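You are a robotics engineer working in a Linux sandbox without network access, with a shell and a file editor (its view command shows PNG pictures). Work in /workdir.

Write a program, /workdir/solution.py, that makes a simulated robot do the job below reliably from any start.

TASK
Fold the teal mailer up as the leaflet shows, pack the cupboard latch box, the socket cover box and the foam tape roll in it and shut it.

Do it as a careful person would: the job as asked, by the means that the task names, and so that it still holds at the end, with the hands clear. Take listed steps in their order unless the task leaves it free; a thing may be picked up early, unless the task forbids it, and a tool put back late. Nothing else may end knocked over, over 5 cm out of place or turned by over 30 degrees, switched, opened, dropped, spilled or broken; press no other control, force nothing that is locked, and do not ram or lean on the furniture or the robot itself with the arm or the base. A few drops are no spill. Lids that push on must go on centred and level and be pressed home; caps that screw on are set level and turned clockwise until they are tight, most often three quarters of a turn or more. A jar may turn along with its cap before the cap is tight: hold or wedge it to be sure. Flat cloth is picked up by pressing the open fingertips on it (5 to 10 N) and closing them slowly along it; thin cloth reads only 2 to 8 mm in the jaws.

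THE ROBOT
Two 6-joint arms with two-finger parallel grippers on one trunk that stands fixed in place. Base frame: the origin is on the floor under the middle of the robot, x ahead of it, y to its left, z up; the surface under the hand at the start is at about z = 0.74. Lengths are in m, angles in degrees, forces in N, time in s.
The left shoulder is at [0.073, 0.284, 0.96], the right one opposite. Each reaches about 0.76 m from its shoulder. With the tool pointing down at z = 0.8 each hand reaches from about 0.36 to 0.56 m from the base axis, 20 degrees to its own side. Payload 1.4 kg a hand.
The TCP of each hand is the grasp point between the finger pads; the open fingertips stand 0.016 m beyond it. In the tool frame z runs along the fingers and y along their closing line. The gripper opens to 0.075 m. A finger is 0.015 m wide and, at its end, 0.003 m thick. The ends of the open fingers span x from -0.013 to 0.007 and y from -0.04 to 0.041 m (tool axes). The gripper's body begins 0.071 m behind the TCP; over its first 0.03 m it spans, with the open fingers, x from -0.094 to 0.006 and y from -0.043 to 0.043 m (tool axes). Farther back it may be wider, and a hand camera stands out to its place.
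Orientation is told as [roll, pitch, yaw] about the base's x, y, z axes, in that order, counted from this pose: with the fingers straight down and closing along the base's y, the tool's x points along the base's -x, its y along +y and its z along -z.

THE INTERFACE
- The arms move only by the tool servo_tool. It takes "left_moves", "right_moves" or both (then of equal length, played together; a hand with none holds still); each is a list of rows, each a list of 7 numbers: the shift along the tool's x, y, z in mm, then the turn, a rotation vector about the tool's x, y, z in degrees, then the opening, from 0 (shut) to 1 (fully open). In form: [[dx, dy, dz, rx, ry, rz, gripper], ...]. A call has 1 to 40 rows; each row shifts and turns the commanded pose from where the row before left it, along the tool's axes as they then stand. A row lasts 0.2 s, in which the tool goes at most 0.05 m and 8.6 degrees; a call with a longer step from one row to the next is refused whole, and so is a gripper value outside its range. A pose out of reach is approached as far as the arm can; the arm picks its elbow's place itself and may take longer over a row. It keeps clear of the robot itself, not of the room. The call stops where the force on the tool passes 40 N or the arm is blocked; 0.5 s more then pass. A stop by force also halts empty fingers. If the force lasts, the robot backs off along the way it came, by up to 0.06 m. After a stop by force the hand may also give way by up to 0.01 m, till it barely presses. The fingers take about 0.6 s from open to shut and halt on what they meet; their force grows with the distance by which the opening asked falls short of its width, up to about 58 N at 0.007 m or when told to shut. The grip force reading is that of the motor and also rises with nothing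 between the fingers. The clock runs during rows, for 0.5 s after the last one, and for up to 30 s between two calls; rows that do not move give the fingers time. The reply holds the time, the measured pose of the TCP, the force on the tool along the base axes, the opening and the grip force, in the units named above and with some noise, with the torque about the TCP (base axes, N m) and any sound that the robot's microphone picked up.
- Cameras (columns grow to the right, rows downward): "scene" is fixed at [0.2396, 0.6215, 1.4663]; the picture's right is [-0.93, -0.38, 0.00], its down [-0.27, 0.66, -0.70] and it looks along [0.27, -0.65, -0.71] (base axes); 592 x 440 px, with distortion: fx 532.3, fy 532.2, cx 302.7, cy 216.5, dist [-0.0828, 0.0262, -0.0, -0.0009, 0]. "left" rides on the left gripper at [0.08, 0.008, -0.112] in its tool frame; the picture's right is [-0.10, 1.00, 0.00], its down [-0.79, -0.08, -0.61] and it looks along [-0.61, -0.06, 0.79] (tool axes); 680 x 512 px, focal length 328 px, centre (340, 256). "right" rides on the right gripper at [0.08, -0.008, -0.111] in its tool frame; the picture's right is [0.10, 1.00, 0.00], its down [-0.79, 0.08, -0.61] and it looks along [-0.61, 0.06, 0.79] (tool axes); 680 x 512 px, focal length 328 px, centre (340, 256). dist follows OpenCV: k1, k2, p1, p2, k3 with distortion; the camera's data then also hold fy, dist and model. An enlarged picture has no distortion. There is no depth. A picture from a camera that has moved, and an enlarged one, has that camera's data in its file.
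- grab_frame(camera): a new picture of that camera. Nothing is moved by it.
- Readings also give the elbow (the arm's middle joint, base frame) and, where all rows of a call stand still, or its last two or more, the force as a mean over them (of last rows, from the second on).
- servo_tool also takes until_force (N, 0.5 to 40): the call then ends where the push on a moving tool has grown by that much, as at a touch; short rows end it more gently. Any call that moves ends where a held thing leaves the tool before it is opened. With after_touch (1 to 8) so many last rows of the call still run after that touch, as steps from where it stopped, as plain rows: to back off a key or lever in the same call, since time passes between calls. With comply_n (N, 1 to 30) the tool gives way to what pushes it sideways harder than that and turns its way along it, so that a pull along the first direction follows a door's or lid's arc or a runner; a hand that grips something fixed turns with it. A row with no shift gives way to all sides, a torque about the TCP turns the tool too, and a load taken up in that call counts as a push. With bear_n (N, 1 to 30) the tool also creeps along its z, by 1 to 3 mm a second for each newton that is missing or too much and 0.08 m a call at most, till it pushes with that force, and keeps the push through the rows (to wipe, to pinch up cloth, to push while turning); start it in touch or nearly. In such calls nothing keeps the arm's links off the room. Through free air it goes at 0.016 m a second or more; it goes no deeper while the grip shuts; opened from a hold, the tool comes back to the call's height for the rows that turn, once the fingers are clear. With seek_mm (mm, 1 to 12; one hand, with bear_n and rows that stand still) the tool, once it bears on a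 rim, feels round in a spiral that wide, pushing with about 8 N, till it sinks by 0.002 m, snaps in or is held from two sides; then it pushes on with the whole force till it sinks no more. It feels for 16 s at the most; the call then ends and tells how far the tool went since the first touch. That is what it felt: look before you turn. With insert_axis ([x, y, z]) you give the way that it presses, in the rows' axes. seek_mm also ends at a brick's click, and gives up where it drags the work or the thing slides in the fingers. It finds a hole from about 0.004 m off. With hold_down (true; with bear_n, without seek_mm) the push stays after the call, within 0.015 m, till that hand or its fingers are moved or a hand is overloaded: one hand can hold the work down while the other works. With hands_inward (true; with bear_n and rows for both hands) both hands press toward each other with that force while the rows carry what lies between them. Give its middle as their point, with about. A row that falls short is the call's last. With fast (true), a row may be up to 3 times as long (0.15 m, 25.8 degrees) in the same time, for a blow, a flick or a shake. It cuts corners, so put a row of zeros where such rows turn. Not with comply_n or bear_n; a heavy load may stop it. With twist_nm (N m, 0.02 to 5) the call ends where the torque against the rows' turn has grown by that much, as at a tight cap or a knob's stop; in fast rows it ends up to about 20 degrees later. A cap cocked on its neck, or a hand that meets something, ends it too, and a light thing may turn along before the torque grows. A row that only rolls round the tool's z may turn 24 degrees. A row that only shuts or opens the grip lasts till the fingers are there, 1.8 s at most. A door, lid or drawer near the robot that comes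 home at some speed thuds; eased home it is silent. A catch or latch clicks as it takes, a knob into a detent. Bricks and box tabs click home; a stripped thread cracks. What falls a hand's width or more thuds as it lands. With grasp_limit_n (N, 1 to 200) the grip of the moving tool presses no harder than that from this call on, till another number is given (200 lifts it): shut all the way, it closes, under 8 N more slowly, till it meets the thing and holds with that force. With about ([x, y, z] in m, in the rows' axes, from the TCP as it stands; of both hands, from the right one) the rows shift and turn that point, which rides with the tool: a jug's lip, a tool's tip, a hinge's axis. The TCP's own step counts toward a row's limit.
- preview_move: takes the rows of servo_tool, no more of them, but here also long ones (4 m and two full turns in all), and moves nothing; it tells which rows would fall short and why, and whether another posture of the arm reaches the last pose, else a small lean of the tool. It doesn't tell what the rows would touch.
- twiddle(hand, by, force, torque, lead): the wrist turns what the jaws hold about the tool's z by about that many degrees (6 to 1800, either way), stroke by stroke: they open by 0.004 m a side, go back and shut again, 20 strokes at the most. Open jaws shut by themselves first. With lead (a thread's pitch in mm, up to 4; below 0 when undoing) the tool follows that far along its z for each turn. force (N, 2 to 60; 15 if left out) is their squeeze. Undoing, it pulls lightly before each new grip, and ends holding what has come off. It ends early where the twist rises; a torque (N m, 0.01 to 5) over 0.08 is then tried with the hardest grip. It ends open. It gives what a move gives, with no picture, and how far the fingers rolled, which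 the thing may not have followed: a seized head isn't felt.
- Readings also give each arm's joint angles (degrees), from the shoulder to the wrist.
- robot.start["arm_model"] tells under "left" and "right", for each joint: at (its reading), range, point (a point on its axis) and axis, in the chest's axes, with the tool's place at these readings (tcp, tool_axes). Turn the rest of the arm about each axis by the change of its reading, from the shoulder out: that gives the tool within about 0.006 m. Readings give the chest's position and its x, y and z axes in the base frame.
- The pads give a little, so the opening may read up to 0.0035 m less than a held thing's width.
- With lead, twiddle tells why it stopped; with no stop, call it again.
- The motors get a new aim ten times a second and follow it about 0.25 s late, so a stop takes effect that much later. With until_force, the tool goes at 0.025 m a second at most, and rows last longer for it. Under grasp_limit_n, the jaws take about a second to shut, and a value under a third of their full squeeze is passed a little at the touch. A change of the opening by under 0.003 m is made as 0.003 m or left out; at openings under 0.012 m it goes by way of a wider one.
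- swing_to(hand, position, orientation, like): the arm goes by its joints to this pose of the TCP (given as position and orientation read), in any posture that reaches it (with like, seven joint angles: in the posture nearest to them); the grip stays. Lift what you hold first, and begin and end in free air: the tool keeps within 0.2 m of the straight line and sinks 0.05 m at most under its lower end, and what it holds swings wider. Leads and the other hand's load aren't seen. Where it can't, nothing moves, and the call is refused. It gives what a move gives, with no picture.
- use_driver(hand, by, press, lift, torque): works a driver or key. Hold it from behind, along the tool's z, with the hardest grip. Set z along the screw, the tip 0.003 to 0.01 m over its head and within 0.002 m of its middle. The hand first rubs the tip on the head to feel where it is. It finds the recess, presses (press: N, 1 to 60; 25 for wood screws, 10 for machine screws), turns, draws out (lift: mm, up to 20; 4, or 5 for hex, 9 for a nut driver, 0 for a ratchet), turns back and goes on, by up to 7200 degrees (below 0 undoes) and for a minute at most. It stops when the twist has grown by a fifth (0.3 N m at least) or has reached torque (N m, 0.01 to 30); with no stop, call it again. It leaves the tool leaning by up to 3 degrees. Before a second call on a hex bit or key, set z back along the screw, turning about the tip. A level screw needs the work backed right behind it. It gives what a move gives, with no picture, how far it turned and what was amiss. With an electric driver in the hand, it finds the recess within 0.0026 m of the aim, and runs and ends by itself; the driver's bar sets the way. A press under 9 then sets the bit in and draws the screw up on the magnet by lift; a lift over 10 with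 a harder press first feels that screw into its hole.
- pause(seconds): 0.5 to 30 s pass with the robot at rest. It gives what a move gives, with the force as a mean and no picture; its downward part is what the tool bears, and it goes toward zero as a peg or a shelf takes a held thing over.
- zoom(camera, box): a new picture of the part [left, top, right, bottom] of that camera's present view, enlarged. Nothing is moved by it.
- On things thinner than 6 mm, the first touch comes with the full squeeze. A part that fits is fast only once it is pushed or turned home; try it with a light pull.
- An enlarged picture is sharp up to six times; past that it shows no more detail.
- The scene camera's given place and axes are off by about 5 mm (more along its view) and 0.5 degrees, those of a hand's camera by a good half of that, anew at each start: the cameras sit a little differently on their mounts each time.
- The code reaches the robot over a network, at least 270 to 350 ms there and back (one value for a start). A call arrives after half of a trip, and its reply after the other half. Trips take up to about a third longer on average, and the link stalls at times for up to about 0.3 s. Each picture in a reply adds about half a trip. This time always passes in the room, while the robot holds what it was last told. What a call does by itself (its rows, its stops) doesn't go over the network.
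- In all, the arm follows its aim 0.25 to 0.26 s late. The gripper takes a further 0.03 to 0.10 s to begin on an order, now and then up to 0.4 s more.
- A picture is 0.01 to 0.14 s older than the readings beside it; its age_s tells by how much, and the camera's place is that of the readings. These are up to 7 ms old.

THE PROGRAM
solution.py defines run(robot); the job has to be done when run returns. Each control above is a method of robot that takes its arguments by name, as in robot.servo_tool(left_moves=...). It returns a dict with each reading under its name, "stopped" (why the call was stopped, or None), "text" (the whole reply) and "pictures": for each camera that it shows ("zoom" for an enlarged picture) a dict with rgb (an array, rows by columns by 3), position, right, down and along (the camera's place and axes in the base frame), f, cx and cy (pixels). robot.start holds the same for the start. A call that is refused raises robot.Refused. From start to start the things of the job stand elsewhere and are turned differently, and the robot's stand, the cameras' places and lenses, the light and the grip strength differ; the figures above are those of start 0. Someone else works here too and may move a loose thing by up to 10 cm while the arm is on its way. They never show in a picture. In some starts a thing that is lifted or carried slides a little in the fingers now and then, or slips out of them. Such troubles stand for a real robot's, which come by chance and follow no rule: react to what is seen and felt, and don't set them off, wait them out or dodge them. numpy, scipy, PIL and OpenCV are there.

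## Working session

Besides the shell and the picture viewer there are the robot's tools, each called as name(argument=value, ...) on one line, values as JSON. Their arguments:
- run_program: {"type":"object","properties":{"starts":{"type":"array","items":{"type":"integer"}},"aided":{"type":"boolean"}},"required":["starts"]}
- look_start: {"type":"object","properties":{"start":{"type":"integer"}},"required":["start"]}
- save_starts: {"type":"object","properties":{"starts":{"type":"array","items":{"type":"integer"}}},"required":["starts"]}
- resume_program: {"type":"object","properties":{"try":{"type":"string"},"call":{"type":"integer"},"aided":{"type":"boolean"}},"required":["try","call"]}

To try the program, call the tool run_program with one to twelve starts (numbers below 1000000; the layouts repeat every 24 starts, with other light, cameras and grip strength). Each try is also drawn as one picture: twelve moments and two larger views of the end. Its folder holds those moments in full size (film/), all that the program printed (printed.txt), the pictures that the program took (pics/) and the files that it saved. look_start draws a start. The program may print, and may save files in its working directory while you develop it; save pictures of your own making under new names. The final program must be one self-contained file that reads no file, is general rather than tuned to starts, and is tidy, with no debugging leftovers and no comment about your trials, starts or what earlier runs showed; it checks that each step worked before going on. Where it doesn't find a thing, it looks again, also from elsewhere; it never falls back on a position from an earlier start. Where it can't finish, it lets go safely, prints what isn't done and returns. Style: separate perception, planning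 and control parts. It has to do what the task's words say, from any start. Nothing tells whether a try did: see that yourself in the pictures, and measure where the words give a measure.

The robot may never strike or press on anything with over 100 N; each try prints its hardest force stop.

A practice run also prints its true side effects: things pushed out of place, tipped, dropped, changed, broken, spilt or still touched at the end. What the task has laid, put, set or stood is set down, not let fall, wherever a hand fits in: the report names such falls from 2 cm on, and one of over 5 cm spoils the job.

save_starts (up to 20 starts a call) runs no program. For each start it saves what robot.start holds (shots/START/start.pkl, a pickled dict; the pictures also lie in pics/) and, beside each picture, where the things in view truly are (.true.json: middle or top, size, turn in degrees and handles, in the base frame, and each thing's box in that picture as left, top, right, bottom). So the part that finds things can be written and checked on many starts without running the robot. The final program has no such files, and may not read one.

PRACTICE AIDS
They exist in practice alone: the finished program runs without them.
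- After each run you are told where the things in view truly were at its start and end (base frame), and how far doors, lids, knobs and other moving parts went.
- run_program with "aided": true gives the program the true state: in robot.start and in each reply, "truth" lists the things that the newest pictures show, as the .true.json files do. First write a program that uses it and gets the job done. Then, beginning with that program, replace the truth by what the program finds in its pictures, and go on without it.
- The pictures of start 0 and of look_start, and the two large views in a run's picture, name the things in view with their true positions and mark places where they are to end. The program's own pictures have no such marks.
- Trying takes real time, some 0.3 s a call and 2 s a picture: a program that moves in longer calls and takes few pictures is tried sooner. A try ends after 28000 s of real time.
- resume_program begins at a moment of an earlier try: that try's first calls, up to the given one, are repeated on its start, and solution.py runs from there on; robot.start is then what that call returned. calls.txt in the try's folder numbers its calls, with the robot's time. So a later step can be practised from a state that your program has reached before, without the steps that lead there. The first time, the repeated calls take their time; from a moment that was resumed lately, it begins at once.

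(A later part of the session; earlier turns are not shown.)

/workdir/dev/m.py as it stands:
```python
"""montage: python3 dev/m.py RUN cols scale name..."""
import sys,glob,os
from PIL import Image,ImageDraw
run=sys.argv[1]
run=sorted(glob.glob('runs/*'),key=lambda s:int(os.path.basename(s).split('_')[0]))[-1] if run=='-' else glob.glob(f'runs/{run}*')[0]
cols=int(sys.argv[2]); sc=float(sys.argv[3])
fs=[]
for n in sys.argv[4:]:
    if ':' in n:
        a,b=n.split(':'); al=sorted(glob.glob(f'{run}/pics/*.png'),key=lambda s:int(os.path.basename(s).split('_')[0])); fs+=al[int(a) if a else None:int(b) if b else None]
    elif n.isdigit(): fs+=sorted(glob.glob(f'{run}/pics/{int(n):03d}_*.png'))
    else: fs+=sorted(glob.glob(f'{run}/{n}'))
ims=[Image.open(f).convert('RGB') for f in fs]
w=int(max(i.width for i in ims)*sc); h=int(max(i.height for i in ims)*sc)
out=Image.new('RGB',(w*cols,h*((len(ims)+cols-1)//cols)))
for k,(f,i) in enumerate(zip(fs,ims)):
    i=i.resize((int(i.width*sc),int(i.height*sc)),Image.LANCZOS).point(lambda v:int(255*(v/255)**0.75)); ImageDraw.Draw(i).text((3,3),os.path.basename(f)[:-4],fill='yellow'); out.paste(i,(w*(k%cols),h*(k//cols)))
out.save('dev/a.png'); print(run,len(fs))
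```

```bash
cd /workdir; cat src/ctl.py
```

```text
# ======================================================================= control

STIFFNESS = np.array([80, 80, 80, 10, 10, 10.0])  # of the joints, N m per radian


class Arm:
    """What is known of one arm. 'Read' poses are the motors', the others are corrected."""

    def __init__(self, start, hand):
        self.hand = hand
        self.kinematics = Kinematics(start, hand)
        self.offsets, self.shift = np.zeros(6), np.zeros(3)
        self.opening, self.contact, self.load = OPEN, np.array(FINGERTIPS), np.zeros((0, 3))
        self.refused = []  # grasps that the robot would not go to
        self.update(start)
        self.resync()
        self.adrift = False
        self.camera = inverse(self.read) @ camera_frame(start["pictures"][hand])

    def update(self, reply):
        rotation = Rotation.from_euler("xyz", reply[f"{self.hand}_orientation"], degrees=True).as_matrix()
        self.angles = np.array(reply[f"{self.hand}_joint angles"])[Kinematics.USED]
        self.width = 1000 * reply[f"{self.hand}_width"]
        self.note(pose(rotation @ FINGERS_DOWN, 1000 * np.array(reply[f"{self.hand}_position"])))

    def note(self, read):
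        self.read = shifted(read, self.shift)
        self.angles = self.kinematics.solve(self.read, self.angles)[0]

    def base_shift(self, offsets, shift):
        """The arm's shift in all: the robot reads its tool's place nearly right in front of the shoulder."""
        forward, ahead = self.kinematics.forward, np.array([0, 20, 90, 70, 90, 0.0])
        return shift + forward(ahead)[:3, 3] - forward(ahead + offsets)[:3, 3]

    def camera_model(self):
        """The camera's present pose as it depends on the arm's errors."""
        angles = self.angles

        def camera_pose(offsets, shift):
            return shifted(self.kinematics.forward(angles + offsets), self.base_shift(offsets, shift)) @ self.camera

        return camera_pose

    def correct(self, offsets, shift):
        self.offsets, self.shift = offsets, self.base_shift(offsets, shift)
        self.kinematics.move_base(self.shift)
        self.read, self.command = shifted(self.read, self.shift), shifted(self.command, self.shift)
        self.aim = self.kinematics.forward(self.posture + offsets)

    def resync(self):
        """Take the place where the arm has got to as its command, which the robot's own may miss by a little."""
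        self.command, self.aim, self.posture = self.read, self.tool, self.angles
        self.push, self.adrift = np.zeros(3), True

    @property
    def tool(self):
        return self.kinematics.forward(self.angles + self.offsets)

    @property
    def lag(self):
        """How far the fingertips are short of their aim."""
        return apply(self.aim, FINGERTIPS) - apply(self.tool, FINGERTIPS)

    def parts(self):
        tool, joints, _ = self.kinematics.chain(self.angles + self.offsets)
        return hand_parts(tool, self.width) + link_parts(joints)

    def levers(self, angles):
        """Motion of the point that pushes, in m for a radian of each joint."""
        tool, points, axes = self.kinematics.chain(angles)
        return np.cross(axes, apply(tool, self.contact) - points) / 1000

    def give(self, direction):
        """How many mm the fingertips yield to a newton along a direction."""
        return 1000 * ((self.levers(self.angles + self.offsets) @ direction) ** 2 / STIFFNESS).sum()

    def aim_at(self, goal, push, opening, contact):
        """Command the pose that takes the tool to a corrected one, with a point of it pushing with a force."""
        angles, miss = self.kinematics.solve(goal, self.posture + self.offsets)
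        if miss > 12:
            raise OutOfReach(f"a pose is out of the {self.hand} arm's reach")
        self.posture, self.aim = angles - self.offsets, goal
        self.push, self.opening, self.contact = push, opening, contact
        self.command = self.kinematics.forward(self.posture + np.degrees(self.levers(angles) @ push / STIFFNESS))
        return self.command, opening

    def commands_to(self, point, count):
        tool, now = self.aim, (self.push, self.opening, self.contact)
        then = (point.push, self.opening if point.opening is None else point.opening, point.contact)
        return [self.aim_at(between(tool, point.tool, share), *(a + share * (b - a) for a, b in zip(now, then)))
                for share in np.linspace(0, 1, count + 1)[1:]]

    def rows_needed(self, point, step):
        """The last few mm down to the table are taken slowly."""
        distance, angle = gap(self.aim, point.tool)
        now, then = (np.vstack(hand_parts(tool, self.opening)[:2])[:, 2].min() - TABLE_Z
                     for tool in (self.aim, point.tool))
        pushing = np.linalg.norm(point.push - self.push) / 3
        return int(np.ceil(max(1, distance / step, pushing + max(angle / 7, (now - then) / 3 * (then < 4)))))


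def servo_rows(commands):
    """Rows that lead from the first of these (pose, opening) pairs through the others."""
    steps = [(inverse(before) @ after, opening) for (before, _), (after, opening) in zip(commands, commands[1:])]
    return [[*map(float, step[:3, 3]), *map(float, rotation_vector(step[:3, :3])), float(np.clip(opening / OPEN, 0, 1))]
            for step, opening in steps]


class Rig:
    """Both arms, moved along paths of corrected poses, and the cameras."""

    def __init__(self, robot, room):
        self.robot, self.room = robot, room
        self.arms = {hand: Arm(robot.start, hand) for hand in HANDS}
        self.mounts = {camera: np.eye(4) for camera in (*HANDS, "scene")}
        self.scene = {key: value for key, value in robot.start["pictures"]["scene"].items() if key != "rgb"}
        self.clicks = 0

    def __getitem__(self, hand):
        return self.arms[hand]

    def hear(self, reply):
        self.clicks += sum(line.count("click") for line in reply.get("text", "").splitlines() if "heard" in line)
        return reply

    def take(self, reply):
        for arm in self.arms.values():
            arm.update(reply)
        return self.hear(reply)

    def send(self, rows, **options):
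        for first in range(0, len(next(iter(rows.values()))), 40):
            moves = {f"{hand}_moves": part[first:first + 40] for hand, part in rows.items()}
            try:
                reply = self.take(self.robot.servo_tool(**moves, **options))
            except self.robot.Refused:
                reply = None
            if reply and reply["stopped"]:
                for arm in self.arms.values():
                    arm.resync()
                raise Stopped(reply["stopped"])
            if not reply or "out of reach" in reply["text"]:
                for hand in rows:
                    self[hand].resync()
                    self.anchor(hand)
                raise Trouble("a move fell short")

    def anchor(self, hand):
        """Give the command on record as an absolute pose, so that the rows, all relative, count from it again."""
        arm = self[hand]
        orientation = Rotation.from_matrix(arm.command[:3, :3] @ FINGERS_DOWN.T).as_euler("xyz", degrees=True)
        try:
            reply = self.robot.swing_to(hand=hand, position=((arm.command[:3, 3] - arm.shift) / 1000).tolist(),
                                        orientation=orientation.tolist(), like=np.insert(arm.posture, 2, 0).tolist())
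        except self.robot.Refused:
            reply = None
        arm.adrift = False
        if not reply or self.take(reply)["stopped"]:
            arm.resync()

    def draft(self, paths, step, shares):
        """The arms as they will be after these paths, played with a share of their pushes, and their commands."""
        arms = {hand: copy.copy(self[hand]) for hand in paths}
        commands = {hand: [(arm.command, arm.opening)] for hand, arm in arms.items()}
        for index in range(max(map(len, paths.values()))):
            points = {hand: path[min(index, len(path) - 1)] for hand, path in paths.items()}
            points = {hand: point._replace(push=shares[hand] * np.array(point.push)) for hand, point in points.items()}
            count = max(arms[hand].rows_needed(point, step) for hand, point in points.items())
            for hand, point in points.items():
                commands[hand] += arms[hand].commands_to(point, count)
        return arms, commands

    def falling_short(self, commands):
        """The hands whose commands the robot would not follow to the end."""
        moves = {f"{hand}_moves": servo_rows(part[:-1:len(part) // 40 + 1] + part[-1:])
                 for hand, part in commands.items()}
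        text = self.hear(self.robot.preview_move(**moves))["text"]
        return [hand for hand in commands if f"{hand} hand would fall short" in text]

    def accepts(self, hand, tool):
        """Whether the robot would take a hand straight to a pose."""
        with suppress(OutOfReach):
            return not self.falling_short(self.draft({hand: [Waypoint(tool)]}, 15, {hand: 1.0})[1])
        return False

    def follow(self, paths, step, rest=0):
        """A push commands a pose well beyond the real one; it is eased where the robot would not accept that pose."""
        shares = dict.fromkeys(paths, 1.0)
        for _ in range(8):
            arms, commands = self.draft(paths, step, shares)
            short = self.falling_short(commands)
            if not short:
                for hand, arm in arms.items():
                    vars(self[hand]).update(vars(arm), adrift=arm.adrift or shares[hand] < 1)
                return self.send({hand: servo_rows(part + part[-1:] * rest) for hand, part in commands.items()})
            if not any(np.any(point.push) for hand in short for point in paths[hand]):
                break
            shares.update({hand: 0.87 * shares[hand] for hand in short})
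        raise OutOfReach(f"the {short[0]} arm would meet the robot or a joint's end")

    def pushes(self, hands):
        """Paths on which these hands take up again the pushes that a stop would end."""
        return [{hand: [Waypoint(arm.aim, arm.push, None, arm.contact)]}
                for hand, arm in self.arms.items() if hand in hands and np.any(arm.push)]

    def take_up(self, pushes):
        for paths in pushes:
            self.follow(paths, 8)

    def move(self, paths, step=35.0, rest=0):
        """Play paths together (hand: poses or waypoints), at most step mm a row, and then so many still rows.

        The robot stops when card slides out from between the pads or jolts the hand that holds it down;
        that does no harm, so the move then goes on.
        """
        paths = {hand: [point if isinstance(point, Waypoint) else Waypoint(point) for point in path]
                 for hand, path in paths.items()}
        holding = self.pushes(set(HANDS) - set(paths))
        try:
            self.follow(paths, step, rest)
        except Stopped as stop:
            harmless = ["left the tool"] + [f"({hand} hand)" for hold in holding for hand in hold]
            if not any(words in str(stop) for words in harmless) or any(len(arm.load) for arm in self.arms.values()):
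                raise
            self.take_up(holding)
            for hand, path in paths.items():
                self[hand].opening = self[hand].width
                paths[hand] = path[int(np.argmin([gap(self[hand].tool, point.tool)[0] for point in path])):]
            self.follow(paths, step, rest)

    def grip(self, hand, opening, limit=200):
        """Move the jaws; if their jolt stops a hand that presses on the card, that hand takes up its push again."""
        holding, rows = self.pushes([other(hand)]) + self.pushes([hand]), {hand: [[0.0] * 6 + [float(opening / OPEN)]]}
        self[hand].opening = opening
        try:
            self.send(rows, grasp_limit_n=limit)
        except Stopped:
            if not holding:
                raise
            self.take_up(holding)
            self.send(rows, grasp_limit_n=limit)
        return self[hand].width

    def wait(self, seconds):
        self.take(self.robot.pause(seconds=seconds))

    def obstacle(self, hand):
        """The other arm, as something to measure distances from."""
        return cKDTree(np.vstack(self[other(hand)].parts()))

    def swing(self, hand, angles, opening=None):
        """Go to a posture through free air."""
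        arm = self[hand]
        arm.opening = arm.opening if opening is None else opening
        for route in islice(routes(arm, angles, self.room, self.obstacle(hand)), 12):
            with suppress(OutOfReach):
                self.move({hand: list(map(arm.kinematics.forward, route))}, step=45)
                break
        else:
            raise OutOfReach(f"the {hand} arm finds no way to a pose")
        if arm.adrift or np.any(np.greater(gap(arm.command, arm.read), (6.5, 1.6))):
            self.anchor(hand)

    def travel(self, hand, tool, opening=None):
        angles = posture_for(self[hand], tool, slack=0.5)
        if angles is None:
            raise OutOfReach(f"a pose is out of the {hand} arm's reach")
        self.swing(hand, angles, opening)

    def rest(self, *hands):
        for hand in hands or HANDS:
            if gap(self[hand].aim, standby(hand))[0] > 5:
                self.travel(hand, standby(hand))

    def view(self, camera, around=None):
        """A new view; the scene camera's is enlarged if a point and a radius around it are given."""
        if around:
            local = apply(inverse(camera_frame(self.scene)), around[0])
            middle = local[:2] / local[2] * self.scene["f"] + (self.scene["cx"], self.scene["cy"])
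            half = np.array([1, 0.75]) * around[1] / local[2] * self.scene["f"]
            limit = 2 * np.array([self.scene["cx"], self.scene["cy"]]) - 24
            box = [*np.clip(middle - half, 0, limit - half), *np.clip(middle + half, half, limit)]
            picture = self.hear(self.robot.zoom(camera=camera, box=[int(edge) for edge in box]))["pictures"]["zoom"]
        else:
            picture = self.hear(self.robot.grab_frame(camera=camera))["pictures"][camera]
        frame, doubt = camera_frame(picture), (1.5, 0.1)
        if camera in HANDS:
            arm = self[camera]
            arm.note(frame @ inverse(arm.camera))
            frame, doubt = arm.tool @ arm.camera, np.array([1.0, 0.25]) * (1 + np.linalg.norm(arm.push) / 6)
        parts = [part for hand, arm in self.arms.items() for index, part in enumerate(arm.parts())
                 if hand != camera or index in SEEN_BY_OWN_CAMERA]
        return View(picture, frame @ self.mounts[camera], doubt, parts)
```

```bash
cd /workdir; sed -n 540,600p runs/085_start168/calls.txt | tr '\n' ';'; echo; ls runs/085_start168/pics | grep png | awk -F_ '$1>540 && $1<660' | tr '\n' ' '; ls runs/085_start168/film; python3 dev/m.py 085_start168 3 0.65 604 608 617 618 619 622 625 638 639
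```

```text
540 932.1 s preview_move;541 934.7 s servo_tool;542 935.1 s grab_frame;543 935.7 s zoom;544 936.5 s preview_move;545 940.0 s servo_tool;546 940.5 s preview_move;547 943.7 s servo_tool;548 944.2 s preview_move;549 947.6 s servo_tool;550 948.1 s preview_move;551 950.0 s servo_tool;552 950.4 s grab_frame;553 951.2 s preview_move;554 951.6 s preview_move;555 953.4 s servo_tool;556 953.9 s grab_frame;557 954.6 s preview_move;558 955.0 s preview_move;559 956.7 s servo_tool;560 959.3 s servo_tool;561 959.8 s preview_move;562 961.4 s servo_tool;563 961.8 s preview_move;564 966.7 s servo_tool;565 967.2 s grab_frame;566 967.7 s zoom;567 969.5 s grab_frame;568 971.8 s preview_move;569 975.1 s servo_tool;570 975.7 s grab_frame;571 978.4 s preview_move;572 987.1 s servo_tool;573 987.5 s grab_frame;574 989.9 s preview_move;575 993.9 s servo_tool;576 995.4 s servo_tool;577 995.8 s preview_move;578 997.0 s servo_tool;579 998.5 s servo_tool;580 998.9 s preview_move;581 1000.9 s servo_tool;582 1001.3 s preview_move;583 1003.6 s servo_tool;584 1004.8 s swing_to;585 1005.3 s grab_frame;586 1006.0 s zoom;587 1006.6 s grab_frame;588 1008.1 s preview_move;589 1014.8 s servo_tool;590 1015.2 s grab_frame;591 1016.6 s preview_move;592 1023.2 s servo_tool;593 1023.7 s preview_move;594 1029.1 s servo_tool;595 1030.2 s swing_to;596 1030.6 s grab_frame;597 1031.3 s grab_frame;598 1032.0 s preview_move;599 1037.4 s servo_tool;600 1037.8 s preview_move;
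546_right.png 553_right.png 554_zoom.png 567_right.png 568_zoom.png 593_right.png 594_zoom.png 604_left.png 608_left.png 617_left.png 618_zoom.png 619_right.png 622_left.png 625_left.png 638_left.png 639_zoom.png 640_right.png 643_left.png 649_right.png 650_scene.png 655_left.png 658_left.png 00_0s.png
01_44s.png
02_91s.png
03_143s.png
04_243s.png
05_348s.png
06_547s.png
07_718s.png
08_891s.png
09_1082s.png
10_1247s.png
11_1437s.png
runs/085_start168 9
```

View /workdir/dev/a.png

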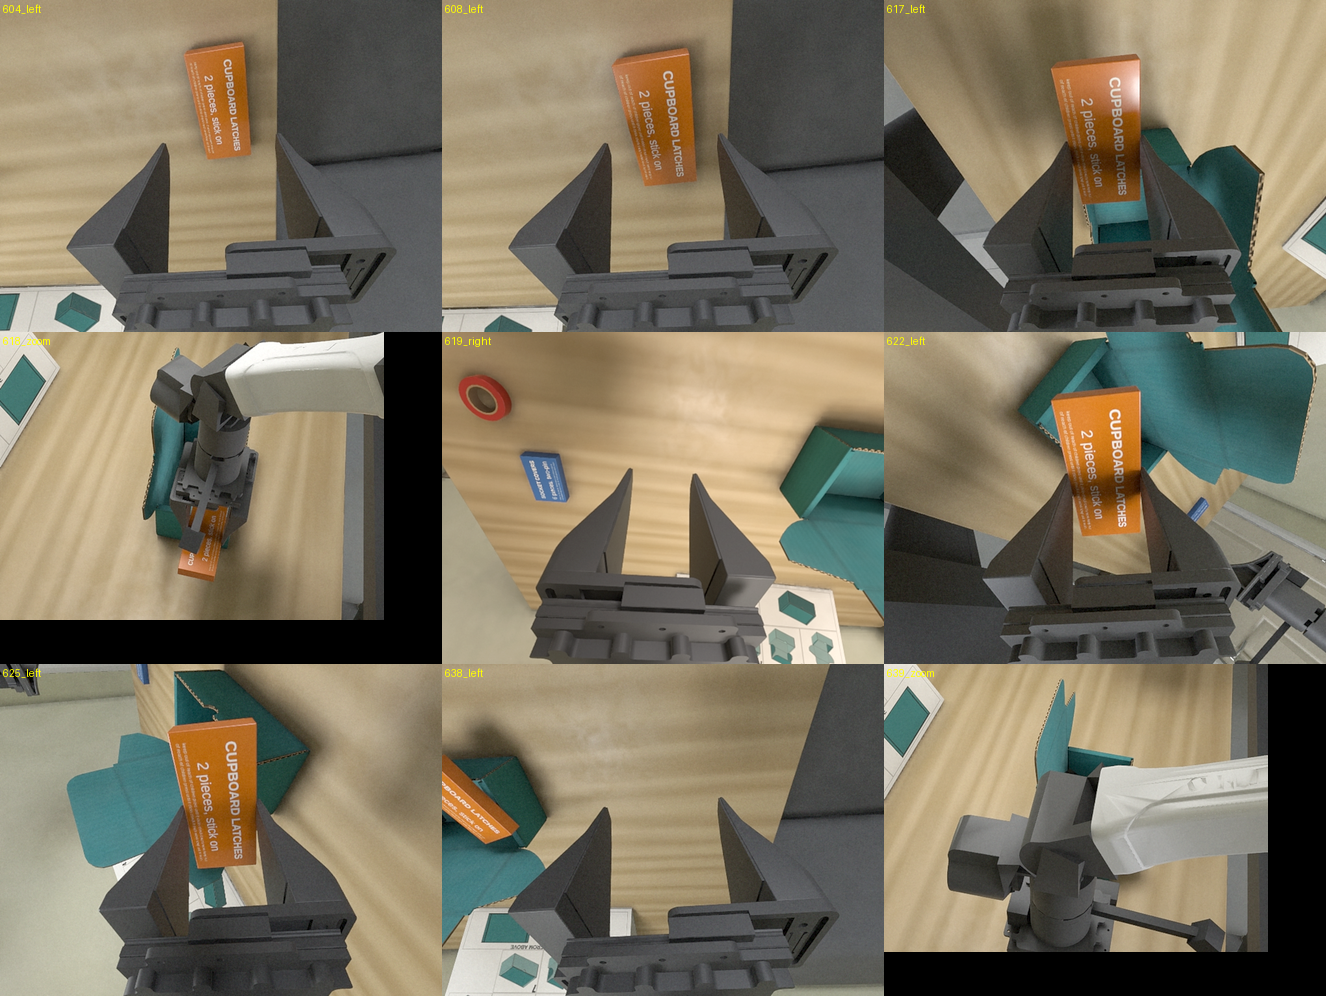

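```bash
cd /workdir; sed -n 1,316p src/job.py
```

```text
# ======================================================================= the job


class Survey:
    """Getting to know the robot's errors and the table."""

    def __init__(self, rig):
        self.rig, self.room = rig, rig.room

    def first_sight(self):
        for attempt in range(3):
            views = [self.rig.view("scene")] + [self.rig.view(hand) for hand in HANDS if attempt]
            blank = find_blank(views)
            if blank:
                return Fit(views[:1], blank, FLAT_DOUBT).mailer, views[0]
            for hand in HANDS:
                self.rig.travel(hand, for_hand(hand, pose(lean(-20, -20 - 10 * attempt, 15), (370, 250, 940))))
        raise Trouble("the flat mailer is not to be seen")

    def calibrate(self):
        """Find the joints' offsets and the cameras' true mounts from views of the flat blank."""
        rig = self.rig
        rig.rest()
        blank, scene = self.first_sight()
        self.room.mailer = blank
        located = locate_camera(scene, blank)
        shots = [("scene", lambda *_: scene.frame, *located)] if located else []
        for hand in HANDS:
            arm = rig[hand]
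            postures = viewpoints(arm, apply(blank.place, (15, 0, 0)), self.room, rig.obstacle(hand), (215, 290), 25)
            for angles in varied_tour(postures, arm.posture, 10):
                with suppress(OutOfReach):
                    rig.swing(hand, angles, 0)
                view = rig.view(hand)
                located = locate_camera(view, blank)
                if located:
                    shots.append((hand, arm.camera_model(), *located))
            if sum(shot[0] == hand for shot in shots) < 5:
                raise Trouble(f"the {hand} camera has too few good views of the mailer")
            rig.rest(hand)
        place, errors, misfits = calibrate(shots, blank)
        if np.median(misfits) > 2.5:
            raise Trouble("the views of the mailer do not agree")
        self.room.mailer = blank.at(place)
        for camera, (offsets, shift, mount) in errors.items():
            rig.mounts[camera] = mount
            if camera in HANDS:
                rig[camera].correct(offsets, shift)

    def side_views(self, hand):
        """Views of the table on one side, each from another place."""
        for tool in (pose(lean(0, 0, 20), (440, 330, 950)), pose(lean(-70, 0, 10), (420, 250, 930)),
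                     pose(lean(0, 15, 5), (330, 400, 930))):
            self.rig.travel(hand, for_hand(hand, tool), OPEN)
            yield self.rig.view(hand)

    def ground_for(self, item):
        """Plan of the table without the places of the other things."""
        ground = self.room.table.margin(plan_points(0)) > -10
        for thing in self.room.items:
            if thing is not item and thing.place is not None:
                ground &= ~thing.covers(plan_points(0), 10)
        return ground

    def map_table(self):
        scene, views = self.rig.view("scene"), [view for hand in HANDS for view in self.side_views(hand)]
        self.room.table = Table(scene, views, self.room.mailer)
        for item in self.room.items[::-1]:
            item.place = find_item(item, [scene, *views], self.ground_for(item))
            if item.place is None:
                self.search(item)

    def search(self, item):
        """Look for a thing all over the table, beginning on the side where it was last seen."""
        views = [self.rig.view("scene")]
        for hand in HANDS[::-1] if item.place is not None and item.place[1, 3] < 0 else HANDS:
            self.rig.rest(other(hand))
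            views += self.side_views(hand)
            self.rig.travel(hand, for_hand(hand, pose(lean(-20, -30, 15), (370, 250, 950))))
            views.append(self.rig.view(hand))
            place = find_item(item, views, self.ground_for(item))
            if place is not None:
                item.place = place
                return
        raise Trouble(f"the {item.name} is not to be seen")


WORK_X = 405.0  # both hands reach all round the mailer when its middle lies this far ahead


def stay(*push):
    """The hand keeps its aim and pushes with this force."""
    return Waypoint(None, push)


class Bench:
    """The mailer as it was last seen, and moves that are given in its frame for the left hand."""

    def __init__(self, rig):
        self.rig, self.room = rig, rig.room
        self.creased, self.spans, self.holds, self.upset = set(), {}, {}, False

    @property
    def mailer(self):
        return self.room.mailer

    def expect(self, folds):
        """Folds that are about to change, each with its least, likeliest and greatest angle."""
        self.room.mailer = self.mailer.but({key: angles[1] for key, angles in folds.items()})
        self.spans.update({key: angles[::2] for key, angles in folds.items()})
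        self.creased.update(folds)

    def settle(self, folds):
        """Folds that are locked at a right angle from now on."""
        self.room.mailer = self.mailer.but(dict.fromkeys(folds, 90))
        self.spans = {key: span for key, span in self.spans.items() if key not in folds}
        self.creased.difference_update(folds)

    def doubt(self):
        folds = [30 if key in self.spans else 5 if key in self.creased else 0.7 for key in list(PANELS)[1:]]
        return np.array([*((4, 4, 2) if self.holds else (12, 12, 6)), *folds], float)

    def more_views(self, hand):
        """Ever more views of the mailer; for the later ones a hand that is free goes elsewhere."""
        middle = apply(self.mailer.place, (20, 0, 40))
        yield self.rig.view(hand)
        yield self.rig.view("scene", (middle, 300))
        if other(hand) not in self.holds:
            yield self.rig.view(other(hand))
        if hand not in self.holds:
            arm = self.rig[hand]
            postures = viewpoints(arm, middle, self.room, self.rig.obstacle(hand), (260, 330), 40)
            for angles in varied_tour(postures, arm.posture, 3) if postures else ():
                with suppress(OutOfReach):
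                    self.rig.swing(hand, angles)
                yield self.rig.view(hand)

    def look(self, hand, least=2):
        """Update the mailer from at least so many views, the first of them by this hand's camera."""
        views = []
        for view in self.more_views(hand):
            views.append(view)
            fit = len(views) >= least and track(views, self.mailer, self.doubt(), self.spans)
            if fit:
                self.room.mailer, self.spans = fit.mailer, {}
                return
        raise Trouble("the mailer is not to be made out")

    def placed(self, hand, point):
        place = self.mailer.place
        tool = self.rig[hand].aim if point.tool is None else place @ for_hand(hand, point.tool)
        return point._replace(tool=tool, push=place[:3, :3] @ (np.array(point.push) * (1, SIDES[hand], 1)))

    def play(self, paths, step=15.0, rest=0):
        self.rig.move({hand: [self.placed(hand, point) for point in path] for hand, path in paths.items()}, step, rest)

    def go(self, hand, point):
        self.free(hand)
        point = self.placed(hand, point)
        self.rig.travel(hand, point.tool, point.opening)

    def approach(self, hand, point):
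        """Go to where a piece of work begins, and take a last look from there."""
        self.go(hand, point)
        self.look(hand, least=1)
        if gap(self.rig[hand].aim, self.placed(hand, point).tool)[0] > 15:
            self.go(hand, point)

    def press(self, hand, points, force, most, slack=5.0):
        """Follow waypoints whose push of 1 N is scaled to what it takes to keep up with them."""
        arm = self.rig[hand]
        for point in points:
            point = self.placed(hand, point)
            for _ in range(3):
                self.rig.move({hand: [point._replace(push=force * point.push)]}, step=8)
                lag, spent = arm.lag @ point.push, force >= most
                force = np.clip(force + 0.8 * lag / arm.give(point.push), 0, most)
                if lag < slack or spent:
                    break

    def clear(self, *hands):
        for hand in hands or HANDS:
            self.free(hand)
            self.rig.rest(hand)

    def hold(self, hand, kind, force=None):
        """Press the mailer onto the table."""
        path = HOLDS[kind]
        bearing = path[-1] if force is None else path[-1]._replace(push=(0, 0, -force))
        if self.holds.get(hand) != kind:
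            self.clear(other(hand))
            self.approach(hand, path[0])
            self.play({hand: path[:-2]}, step=25)
            self.holds[hand] = kind
            self.play({hand: [path[-2], bearing]}, step=5, rest=1)
        elif abs(self.rig[hand].push[2] - bearing.push[2]) > 1 and not self.rig[hand].adrift:
            self.play({hand: [stay(*bearing.push)]})

    def pinch(self, hand, kind, tool_for, opening, retreat, down=0.0):
        """Take a panel between the fingers."""
        if self.holds.get(hand) != (kind, opening, retreat):
            self.approach(hand, Waypoint(backed(tool_for(self.mailer), retreat), opening=opening))
            self.play({hand: [Waypoint(backed(tool_for(self.mailer), distance)) for distance in (retreat, 0)]})
            self.holds[hand] = (kind, opening, retreat)
            self.rig.grip(hand, 0, 40)
            if down:
                self.play({hand: [stay(0, 0, -down)]})

    def free(self, hand):
        """End a hold."""
        kind, tool = self.holds.pop(hand, None), self.rig[hand].aim
        if kind in HOLDS:
            self.rig.move({hand: [tool, shifted(tool, (0, 0, 18)), self.placed(hand, HOLDS[kind][0]).tool]}, step=25)
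        elif kind:
            self.rig.move({hand: [tool]})
            self.rig.grip(hand, kind[1])
            self.rig.move({hand: [backed(tool, kind[2])]}, step=20)

    def draw_back(self, hand):
        """Take the force off, let go of the card and leave along the fingers."""
        arm = self.rig[hand]
        if self.mailer and gap(arm.tool, standby(hand))[0] > 30 and self.mailer.distance(np.vstack(arm.parts())) < 90:
            tool, arm.opening = arm.tool, arm.width
            self.rig.move({hand: [tool]})
            if arm.width > 1.5:
                self.rig.grip(hand, min(OPEN, arm.width + 25))
            self.rig.move({hand: [shifted(backed(tool, 70), (0, 0, 5))]}, step=15)

    def back_off(self):
        """After a mishap both hands leave the mailer as well as they can, one that holds it last."""
        for hand in sorted(HANDS, key=self.holds.__contains__):
            with suppress(Trouble):
                if hand in self.holds:
                    self.free(hand)
                else:
                    self.draw_back(hand)
            with suppress(Trouble):
                self.rig.rest(hand)

    def recover(self):
        """Back off and find the mailer again, from either side."""
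        self.upset = True
        self.back_off()
        try:
            self.look("left", least=3)
        except Trouble:
            self.back_off()
            self.look("right", least=4)

    def ensure(self, what, done, action, tries=3):
        """Repeat an action (it is told the number of the attempt) until its result is seen."""
        for attempt in range(tries):
            if done():
                return
            try:
                action(attempt)
            except Trouble:
                self.recover()
        if not done():
            raise Trouble(f"could not {what}")

    def carry(self, goal, distance, angle):
        """Slide the mailer to a place by its front wall."""
        def reach(hand, pinch):
            def reachable(place):
                return all(posture_for(self.rig[hand], backed(place @ pinch, off)) is not None for off in (0, 75))

            places = [between(self.mailer.place, goal, share) for share in np.linspace(0, 1, 21)]
            return list(takewhile(reachable, places))

        def merit(choice):
            """The arm on the lid's side would have to reach over the lid."""
            hand, index = choice
            behind_lid = SIDES[hand] * wrap(self.mailer["yaw"]) > 40
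            return len(reach(hand, wall_pinches(self.mailer)[index])) * (0.15 if behind_lid else 1)

        def slide(_):
            hand, index = max(product(HANDS, (0, 1)), key=merit)
            self.clear(other(hand))
            self.approach(hand, Waypoint(for_hand(hand, backed(wall_pinches(self.mailer)[index], 75)), opening=45))
            pinch = wall_pinches(self.mailer)[index]
            places = reach(hand, pinch)
            if len(places) < 2:
                raise Trouble("the front wall is out of reach")
            self.rig.move({hand: [backed(places[0] @ pinch, 60), places[0] @ pinch]}, step=15)
            self.rig.grip(hand, 0, 15)
            self.room.mailer = self.mailer.at(places[-1])
            carried = [shifted(place @ pinch, (0, 0, 3)) for place in places[::2]]
            self.rig.move({hand: [*carried, places[-1] @ pinch]}, step=15)
            self.rig.grip(hand, 40)
            self.rig.move({hand: [backed(places[-1] @ pinch, 75)]}, step=20)
            self.look(hand)

        def arrived():
            return np.all(np.less(gap(self.mailer.place, goal), (distance, angle)))

        self.ensure("slide the mailer to its place", arrived, slide, tries=5)

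    def centre(self):
        """Bring the mailer back before the robot if it has been pushed away; after a mishap, more exactly."""
        self.carry(on_table(WORK_X, 0, 0), *((10, 3.5) if self.upset else (18, 6)))
        self.upset = False

    def lean_lid_back(self, hand, goal, expected):
        self.approach(hand, open_lid(self.mailer, goal)[0][0])
        way_in, bend, way_out = open_lid(self.mailer, goal)
        self.play({hand: way_in})
        self.expect({"lid": (-10, expected, self.mailer["lid"] + 10)})
        self.play({hand: bend}, step=10)
        self.rig.wait(6)
        self.play({hand: way_out})
        self.look(hand)
```

```bash
cd /workdir; cat runs/085_start168/pics/625_left.json | head -50; cat runs/085_start168/pics/622_left.json | tr -d ' \n'; echo; cat runs/085_start168/pics/617_left.json | tr -d ' \n'; echo; sed -n '/^class Job/,$p' src/job.py; cat dev/wrap.py
```

```text
{"position": [0.2388, 0.2124, 0.9418], "right": [-0.1796, 0.4712, -0.8635], "down": [0.5893, 0.7545, 0.2891], "along": [0.7878, -0.4569, -0.4132], "f": 327.7, "cx": 340.0, "cy": 256.0, "age_s": 0.049}{"position":[0.3552,0.1799,1.0324],"right":[0.641,-0.5778,0.5053],"down":[-0.7638,-0.4154,0.4938],"along":[-0.0754,-0.7026,-0.7077],"f":327.7,"cx":340.0,"cy":256.0,"age_s":0.048}
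{"position":[0.3953,0.23,0.9724],"right":[0.9927,-0.1207,-0.0122],"down":[-0.0865,-0.7747,0.6265],"along":[-0.0851,-0.6208,-0.7793],"f":327.7,"cx":340.0,"cy":256.0,"age_s":0.035}
class Job:
    def __init__(self, robot):
        self.rig = Rig(robot, Room())
        self.survey, self.bench = Survey(self.rig), Bench(self.rig)
        self.handler = Handler(self.bench, self.survey)
        self.folder, self.closer = Folder(self.bench), Closer(self.bench)

    def steps(self):
        survey, handler, folder, closer = self.survey, self.handler, self.folder, self.closer
        return [("find the mailer", survey.calibrate),
                ("find the things", survey.map_table),
                ("set the things aside", handler.clear_table),
                ("lay the blank sideways", folder.lay_sideways),
                ("raise the front wall", folder.raise_front),
                ("raise the back wall", folder.raise_back),
                ("set both walls upright", folder.set_walls),
                ("turn the mailer to the front", folder.face_robot),
                ("fold the four ears in", folder.fold_ears),
                ("roll the left side wall", SideWall(folder, "left").make),
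                ("roll the right side wall", SideWall(folder, "right").make),
                ("pack the things", handler.pack),
                ("fold the tuck flap", closer.fold_flap),
                ("fold the lid's wings", closer.fold_wings),
                ("shut the lid", closer.shut)]

    def attempt(self, step):
        """A step that has given up gets one more chance from a fresh look."""
        try:
            step()
        except Trouble:
            self.bench.back_off()
            if self.rig.room.table:
                self.bench.recover()
            step()

    def carry_out(self):
        steps = self.steps()
        for index, (_, step) in enumerate(steps):
            try:
                self.attempt(step)
            except Trouble as trouble:
                self.bench.back_off()
                print(f"Stopped: {trouble}. Not done: {'; '.join(what for what, _ in steps[index:])}.")
                return
        print("The mailer is folded, packed and shut.")


def run(robot):
    Job(robot).carry_out()


# ---- dev wrapper
import pickle, base64, time, traceback, zlib, io
np.set_printoptions(linewidth=200, suppress=True, precision=1)
MOCK = globals().get('MOCK', False); FALLBACK = False; LOOKS = []; VIEWS = []; LINES = []; CALLS = {}; PEEK = (); JOB = None
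def say(*a, loud=False):
    line = f"{ROBOT.last['time']:.0f} " + ' '.join(map(str, a)); LINES.append(line)
    if loud or MOCK: print(line)
class Proxy:
    def __init__(self, robot, n=0): self._r = robot; self.n = n; self.start = robot.start; self.Refused = robot.Refused; self.last = robot.start; self.truth = {t['name']: t for t in robot.start.get('truth', [])}; self.fresh = {}
    def __getattr__(self, k):
        f = getattr(self._r, k)
        def g(**a):
            r = f(**a); self.n += 1; self.last = r if 'time' in r else self.last
            if not MOCK and k in ('servo_tool', 'pause', 'swing_to'): CALLS[self.n] = dict(args=a, reply={x: y for x, y in r.items() if x not in ('pictures', 'truth')}, arms=JOB and {h: dict(command=m.command, aim=m.aim, push=m.push, posture=m.posture, shift=m.shift) for h, m in JOB.rig.arms.items()})
            if k in ('grab_frame', 'zoom', 'preview_move', 'pause') and 'heard' in r.get('text', ''): say('  HEARD in', k, self.n, [l for l in r['text'].splitlines() if 'heard' in l], loud=True)
            if k in ('grab_frame', 'zoom'):
                T = {t['name']: t for t in r.get('truth', [])}; self.truth.update(T); self.fresh.update(T)
            elif k == 'preview_move' and 'short' in r['text']: say('  preview', self.n, r['text'][:150])
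            elif k in ('servo_tool', 'swing_to'):
                extra = [l for l in r.get('text', '').split('\n') if l and not l.startswith(('left_', 'right_', 'left joints', 'right joints', 'chest', 'time', 'stops so far'))]
                if extra: say('  ~', self.n, ' | '.join(extra)[:200])
            return r
        return g
_vinit = View.__init__
def vinit(self, picture, frame, doubt, parts):
    _vinit(self, picture, frame, doubt, parts); self.id = len(VIEWS)
    VIEWS.append(dict(picture={k: v for k, v in picture.items() if k != 'rgb'}, frame=frame, doubt=doubt, robot_depth=np.float16(self.robot_depth), time=ROBOT.last['time'], n=ROBOT.n))
View.__init__ = vinit
NAMES = {'front wall': 'front', 'back wall': 'back', 'lid': 'lid', 'tuck flap': 'flap'}
def short(n): n = n.replace('teal mailer ', ''); return NAMES.get(n, n.replace(' wall top', ' top').replace(' wall', '').replace(' lid wing', ' wing'))
def abbr(n): return n if ' ' not in n else ''.join(w[0] for w in n.split()).upper()
def true_values(T):
    out = {short(n): t['now'] for n, t in T.items() if 'now' in t and n.startswith('teal')}; m = T.get('teal mailer')
    if m:
        yaw = m['yaw'] + 90; ax = [np.degrees(np.arctan2(t['axis'][1], t['axis'][0])) + d for n, d in (('left outer wall', 0), ('right outer wall', 180), ('front wall', -90), ('back wall', 90)) for t in [T.get('teal mailer ' + n)] if t]
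        out.update(x=m['centre'][0] * 1000, y=m['centre'][1] * 1000, yaw=yaw + np.sum([wrap(a - yaw) for a in ax if abs(wrap(a - yaw)) < 2]) / (1 + len(ax)))
    return out
def fmt(d, p=0): return ' '.join(f'{abbr(k)}={v:.{p}f}' for k, v in d.items())
_look = Bench.look; _Trouble = Trouble.__init__
NT = [0]
class Enough(Exception): pass
def tinit(self, *a):
    _Trouble(self, *a); soft = isinstance(self, OutOfReach) or 'left the tool' in a[0]; NT[0] += 0.3 if soft else 1
    say('TROUBLE', ROBOT.n, a[0].split(';')[0].split(' (the')[0][:90], loud=not soft or MOCK)
    if NT[0] > 6 or ROBOT.last["time"] > 1900: raise Enough()
Trouble.__init__ = tinit
_more = Bench.more_views
def more(self, hand):
    for i, v in enumerate(_more(self, hand)):
        if i == 5 and FALLBACK and ROBOT.fresh: return
        yield v
Bench.more_views = more
def look(self, hand, least=2):
    if MOCK: self.spans = {}; return SNAP(self, hand)
    ROBOT.fresh = {}; rec = dict(step=STEP, first=len(VIEWS), guess=self.mailer.values, doubt=self.doubt(), spans=dict(self.spans), least=least, hand=hand); ok = True; t0 = time.process_time()
    try: _look(self, hand, least)
    except Trouble:
        ok = False
        if not (FALLBACK and ROBOT.fresh): raise
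    finally:
        T = true_values(ROBOT.fresh); rec.update(last=len(VIEWS), estimate=self.mailer.values, ok=ok, truth=T, cpu=time.process_time() - t0); LOOKS.append(rec)
    err = {k: self.mailer[k] - v if k in 'xy' else wrap(self.mailer[k] - v) for k, v in T.items()}
    bad = {k: e for k, e in err.items() if abs(e) > {'x': 4, 'y': 4, 'yaw': 2}.get(k, 4)}
    say(f"look#{len(LOOKS)-1} n{ROBOT.n} {hand[0]}{rec['last']-rec['first']} {rec['cpu']:.1f}s", self.mailer.values[:3].round(), fmt({k: T.get(k, self.mailer[k]) for k in rec['spans']}), *(['ERR', fmt(bad)] if bad else []))
    if FALLBACK and T and (not ok or any(abs(e) > {'x': 8, 'y': 8, 'yaw': 4}.get(k, 7) for k, e in err.items())):
        say('  fallback', loud=False); self.room.mailer = self.mailer.but({k: v for k, v in T.items() if not ok or k in bad}); self.spans = {}
Bench.look = look
_sight = Handler.sight
def sight(self, item, hand, radius=150.0):
    if MOCK: return True
    ROBOT.fresh = {}; ok = _sight(self, item, hand, radius); t = ROBOT.fresh.get(item.name)
    say('sight', f'v{len(VIEWS)-1}', item.name[:6], ok, item.place[:2, 3].round(), round(heading(item.place)), *(['err', (item.place[:2, 3] - np.array(t['centre'][:2]) * 1000).round(), 0 if item.round else round((heading(item.place) - t['yaw'] + 90) % 180 - 90), 'z', t['centre'][2]] if t else []))
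    return ok
Handler.sight = sight
def peek(cam, label='', keys=None):
    ROBOT.fresh = {}; JOB.rig.view(cam, (apply(JOB.rig.room.mailer.place, (20, 0, 60)), 200)) if cam == 'scene' else JOB.rig.view(cam); T = true_values(ROBOT.fresh)
    say(f'  peek v{len(VIEWS)-1}', label, fmt({k: T[k] for k in keys if k in T}, 1) if keys else fmt({k: v for k, v in T.items() if abs(v) > 1.5}))
_grip = Rig.grip
def grip(self, hand, opening, limit=200):
    w = _grip(self, hand, opening, limit)
    if opening == 0 and not MOCK: say('  grip', hand, round(w, 1))
    if PEEK and STEP in PEEK and not MOCK: peek(hand)
    return w
Rig.grip = grip
_anchor = Rig.anchor
def anchor(self, hand):
    a = self[hand]; g = np.round(gap(a.command, a.read), 1); f = a.adrift; _anchor(self, hand); say('  anchor', ROBOT.n, hand[0], f, g, '->', np.round(gap(a.command, a.read), 1), a.adrift)
Rig.anchor = anchor
_move = Rig.move
def move(self, paths, *a, **k):
    _move(self, paths, *a, **k)
    for h in paths:
        lag = self[h].lag
        if np.linalg.norm(lag) > 9 and not MOCK and self.room.mailer:
            I = inverse(self.room.mailer.place); say('  lag', ROBOT.n, h[0], 'at', apply(I @ self[h].aim, (0, 0, TIP)).round(), 'short by', (I[:3, :3] @ lag).round())
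Rig.move = move
class Saver(pickle.Pickler):
    def persistent_id(self, o): return 'ROBOT' if isinstance(o, Proxy) else o.__name__ if isinstance(o, type) and o.__module__ == Job.__module__ and globals().get(o.__name__) is o else None
class Loader(pickle.Unpickler):
    def persistent_load(self, k): return globals()[k]
def checkpoint(job, name):
    if MOCK: return
    job.rig.wait(0.5); b = io.BytesIO(); Saver(b).dump(job)
    pickle.dump(dict(job=b.getvalue(), n=ROBOT.n, time=ROBOT.last['time'], lp=ROBOT.last['left_position'], next=name), open(f'ck_{name}.pkl', 'wb')); say('CK', name, ROBOT.n)
def begin(robot):
    global ROBOT
    if not CKPT: ROBOT = Proxy(robot); return Job(ROBOT), 0
    ck = min(pickle.loads(zlib.decompress(base64.b64decode(CKPT))), key=lambda c: abs(c['time'] - robot.start['time']) + 100 * np.abs(np.array(c['lp']) - robot.start['left_position']).sum())
    ROBOT = Proxy(robot, ck['n']); job = Loader(io.BytesIO(ck['job'])).load(); job.rig.take(robot.start)
    for a in job.rig.arms.values(): vars(a).setdefault('contact', np.array(FINGERTIPS)); vars(a).setdefault('refused', [])
    vars(job.rig.room).setdefault('items', job.handler.items)
    return job, ck['next']
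def steps(robot, last=99, before=None, after=None):
    global STEP, JOB
    job, first = begin(robot); JOB = job
    if MOCK: first = PREPARE(job, first)
    try:
        for STEP, (what, step) in list(enumerate(job.steps()))[first:last + 1]:
            say('==', STEP, what)
            if before: before(job, STEP)
            job.attempt(step); checkpoint(job, STEP + 1)
            if STEP == 0 and 'teal mailer' in ROBOT.truth: T = true_values(ROBOT.truth); say('blank err', [round(float(wrap(job.rig.room.mailer[k] - T[k])), 1) for k in ('x', 'y', 'yaw')])
        if after: after(job)
        say('DONE', loud=True)
    except Exception as e: say('FAILED in', STEP, '' if isinstance(e, (Trouble, Enough)) else traceback.format_exc()[-700:], loud=True)
    if not MOCK:
        open('log.txt', 'w').write('\n'.join(LINES) + '\n'); pickle.dump(dict(calls=CALLS, views=VIEWS, looks=LOOKS, truth=ROBOT.truth), open('log.pkl', 'wb'))
```

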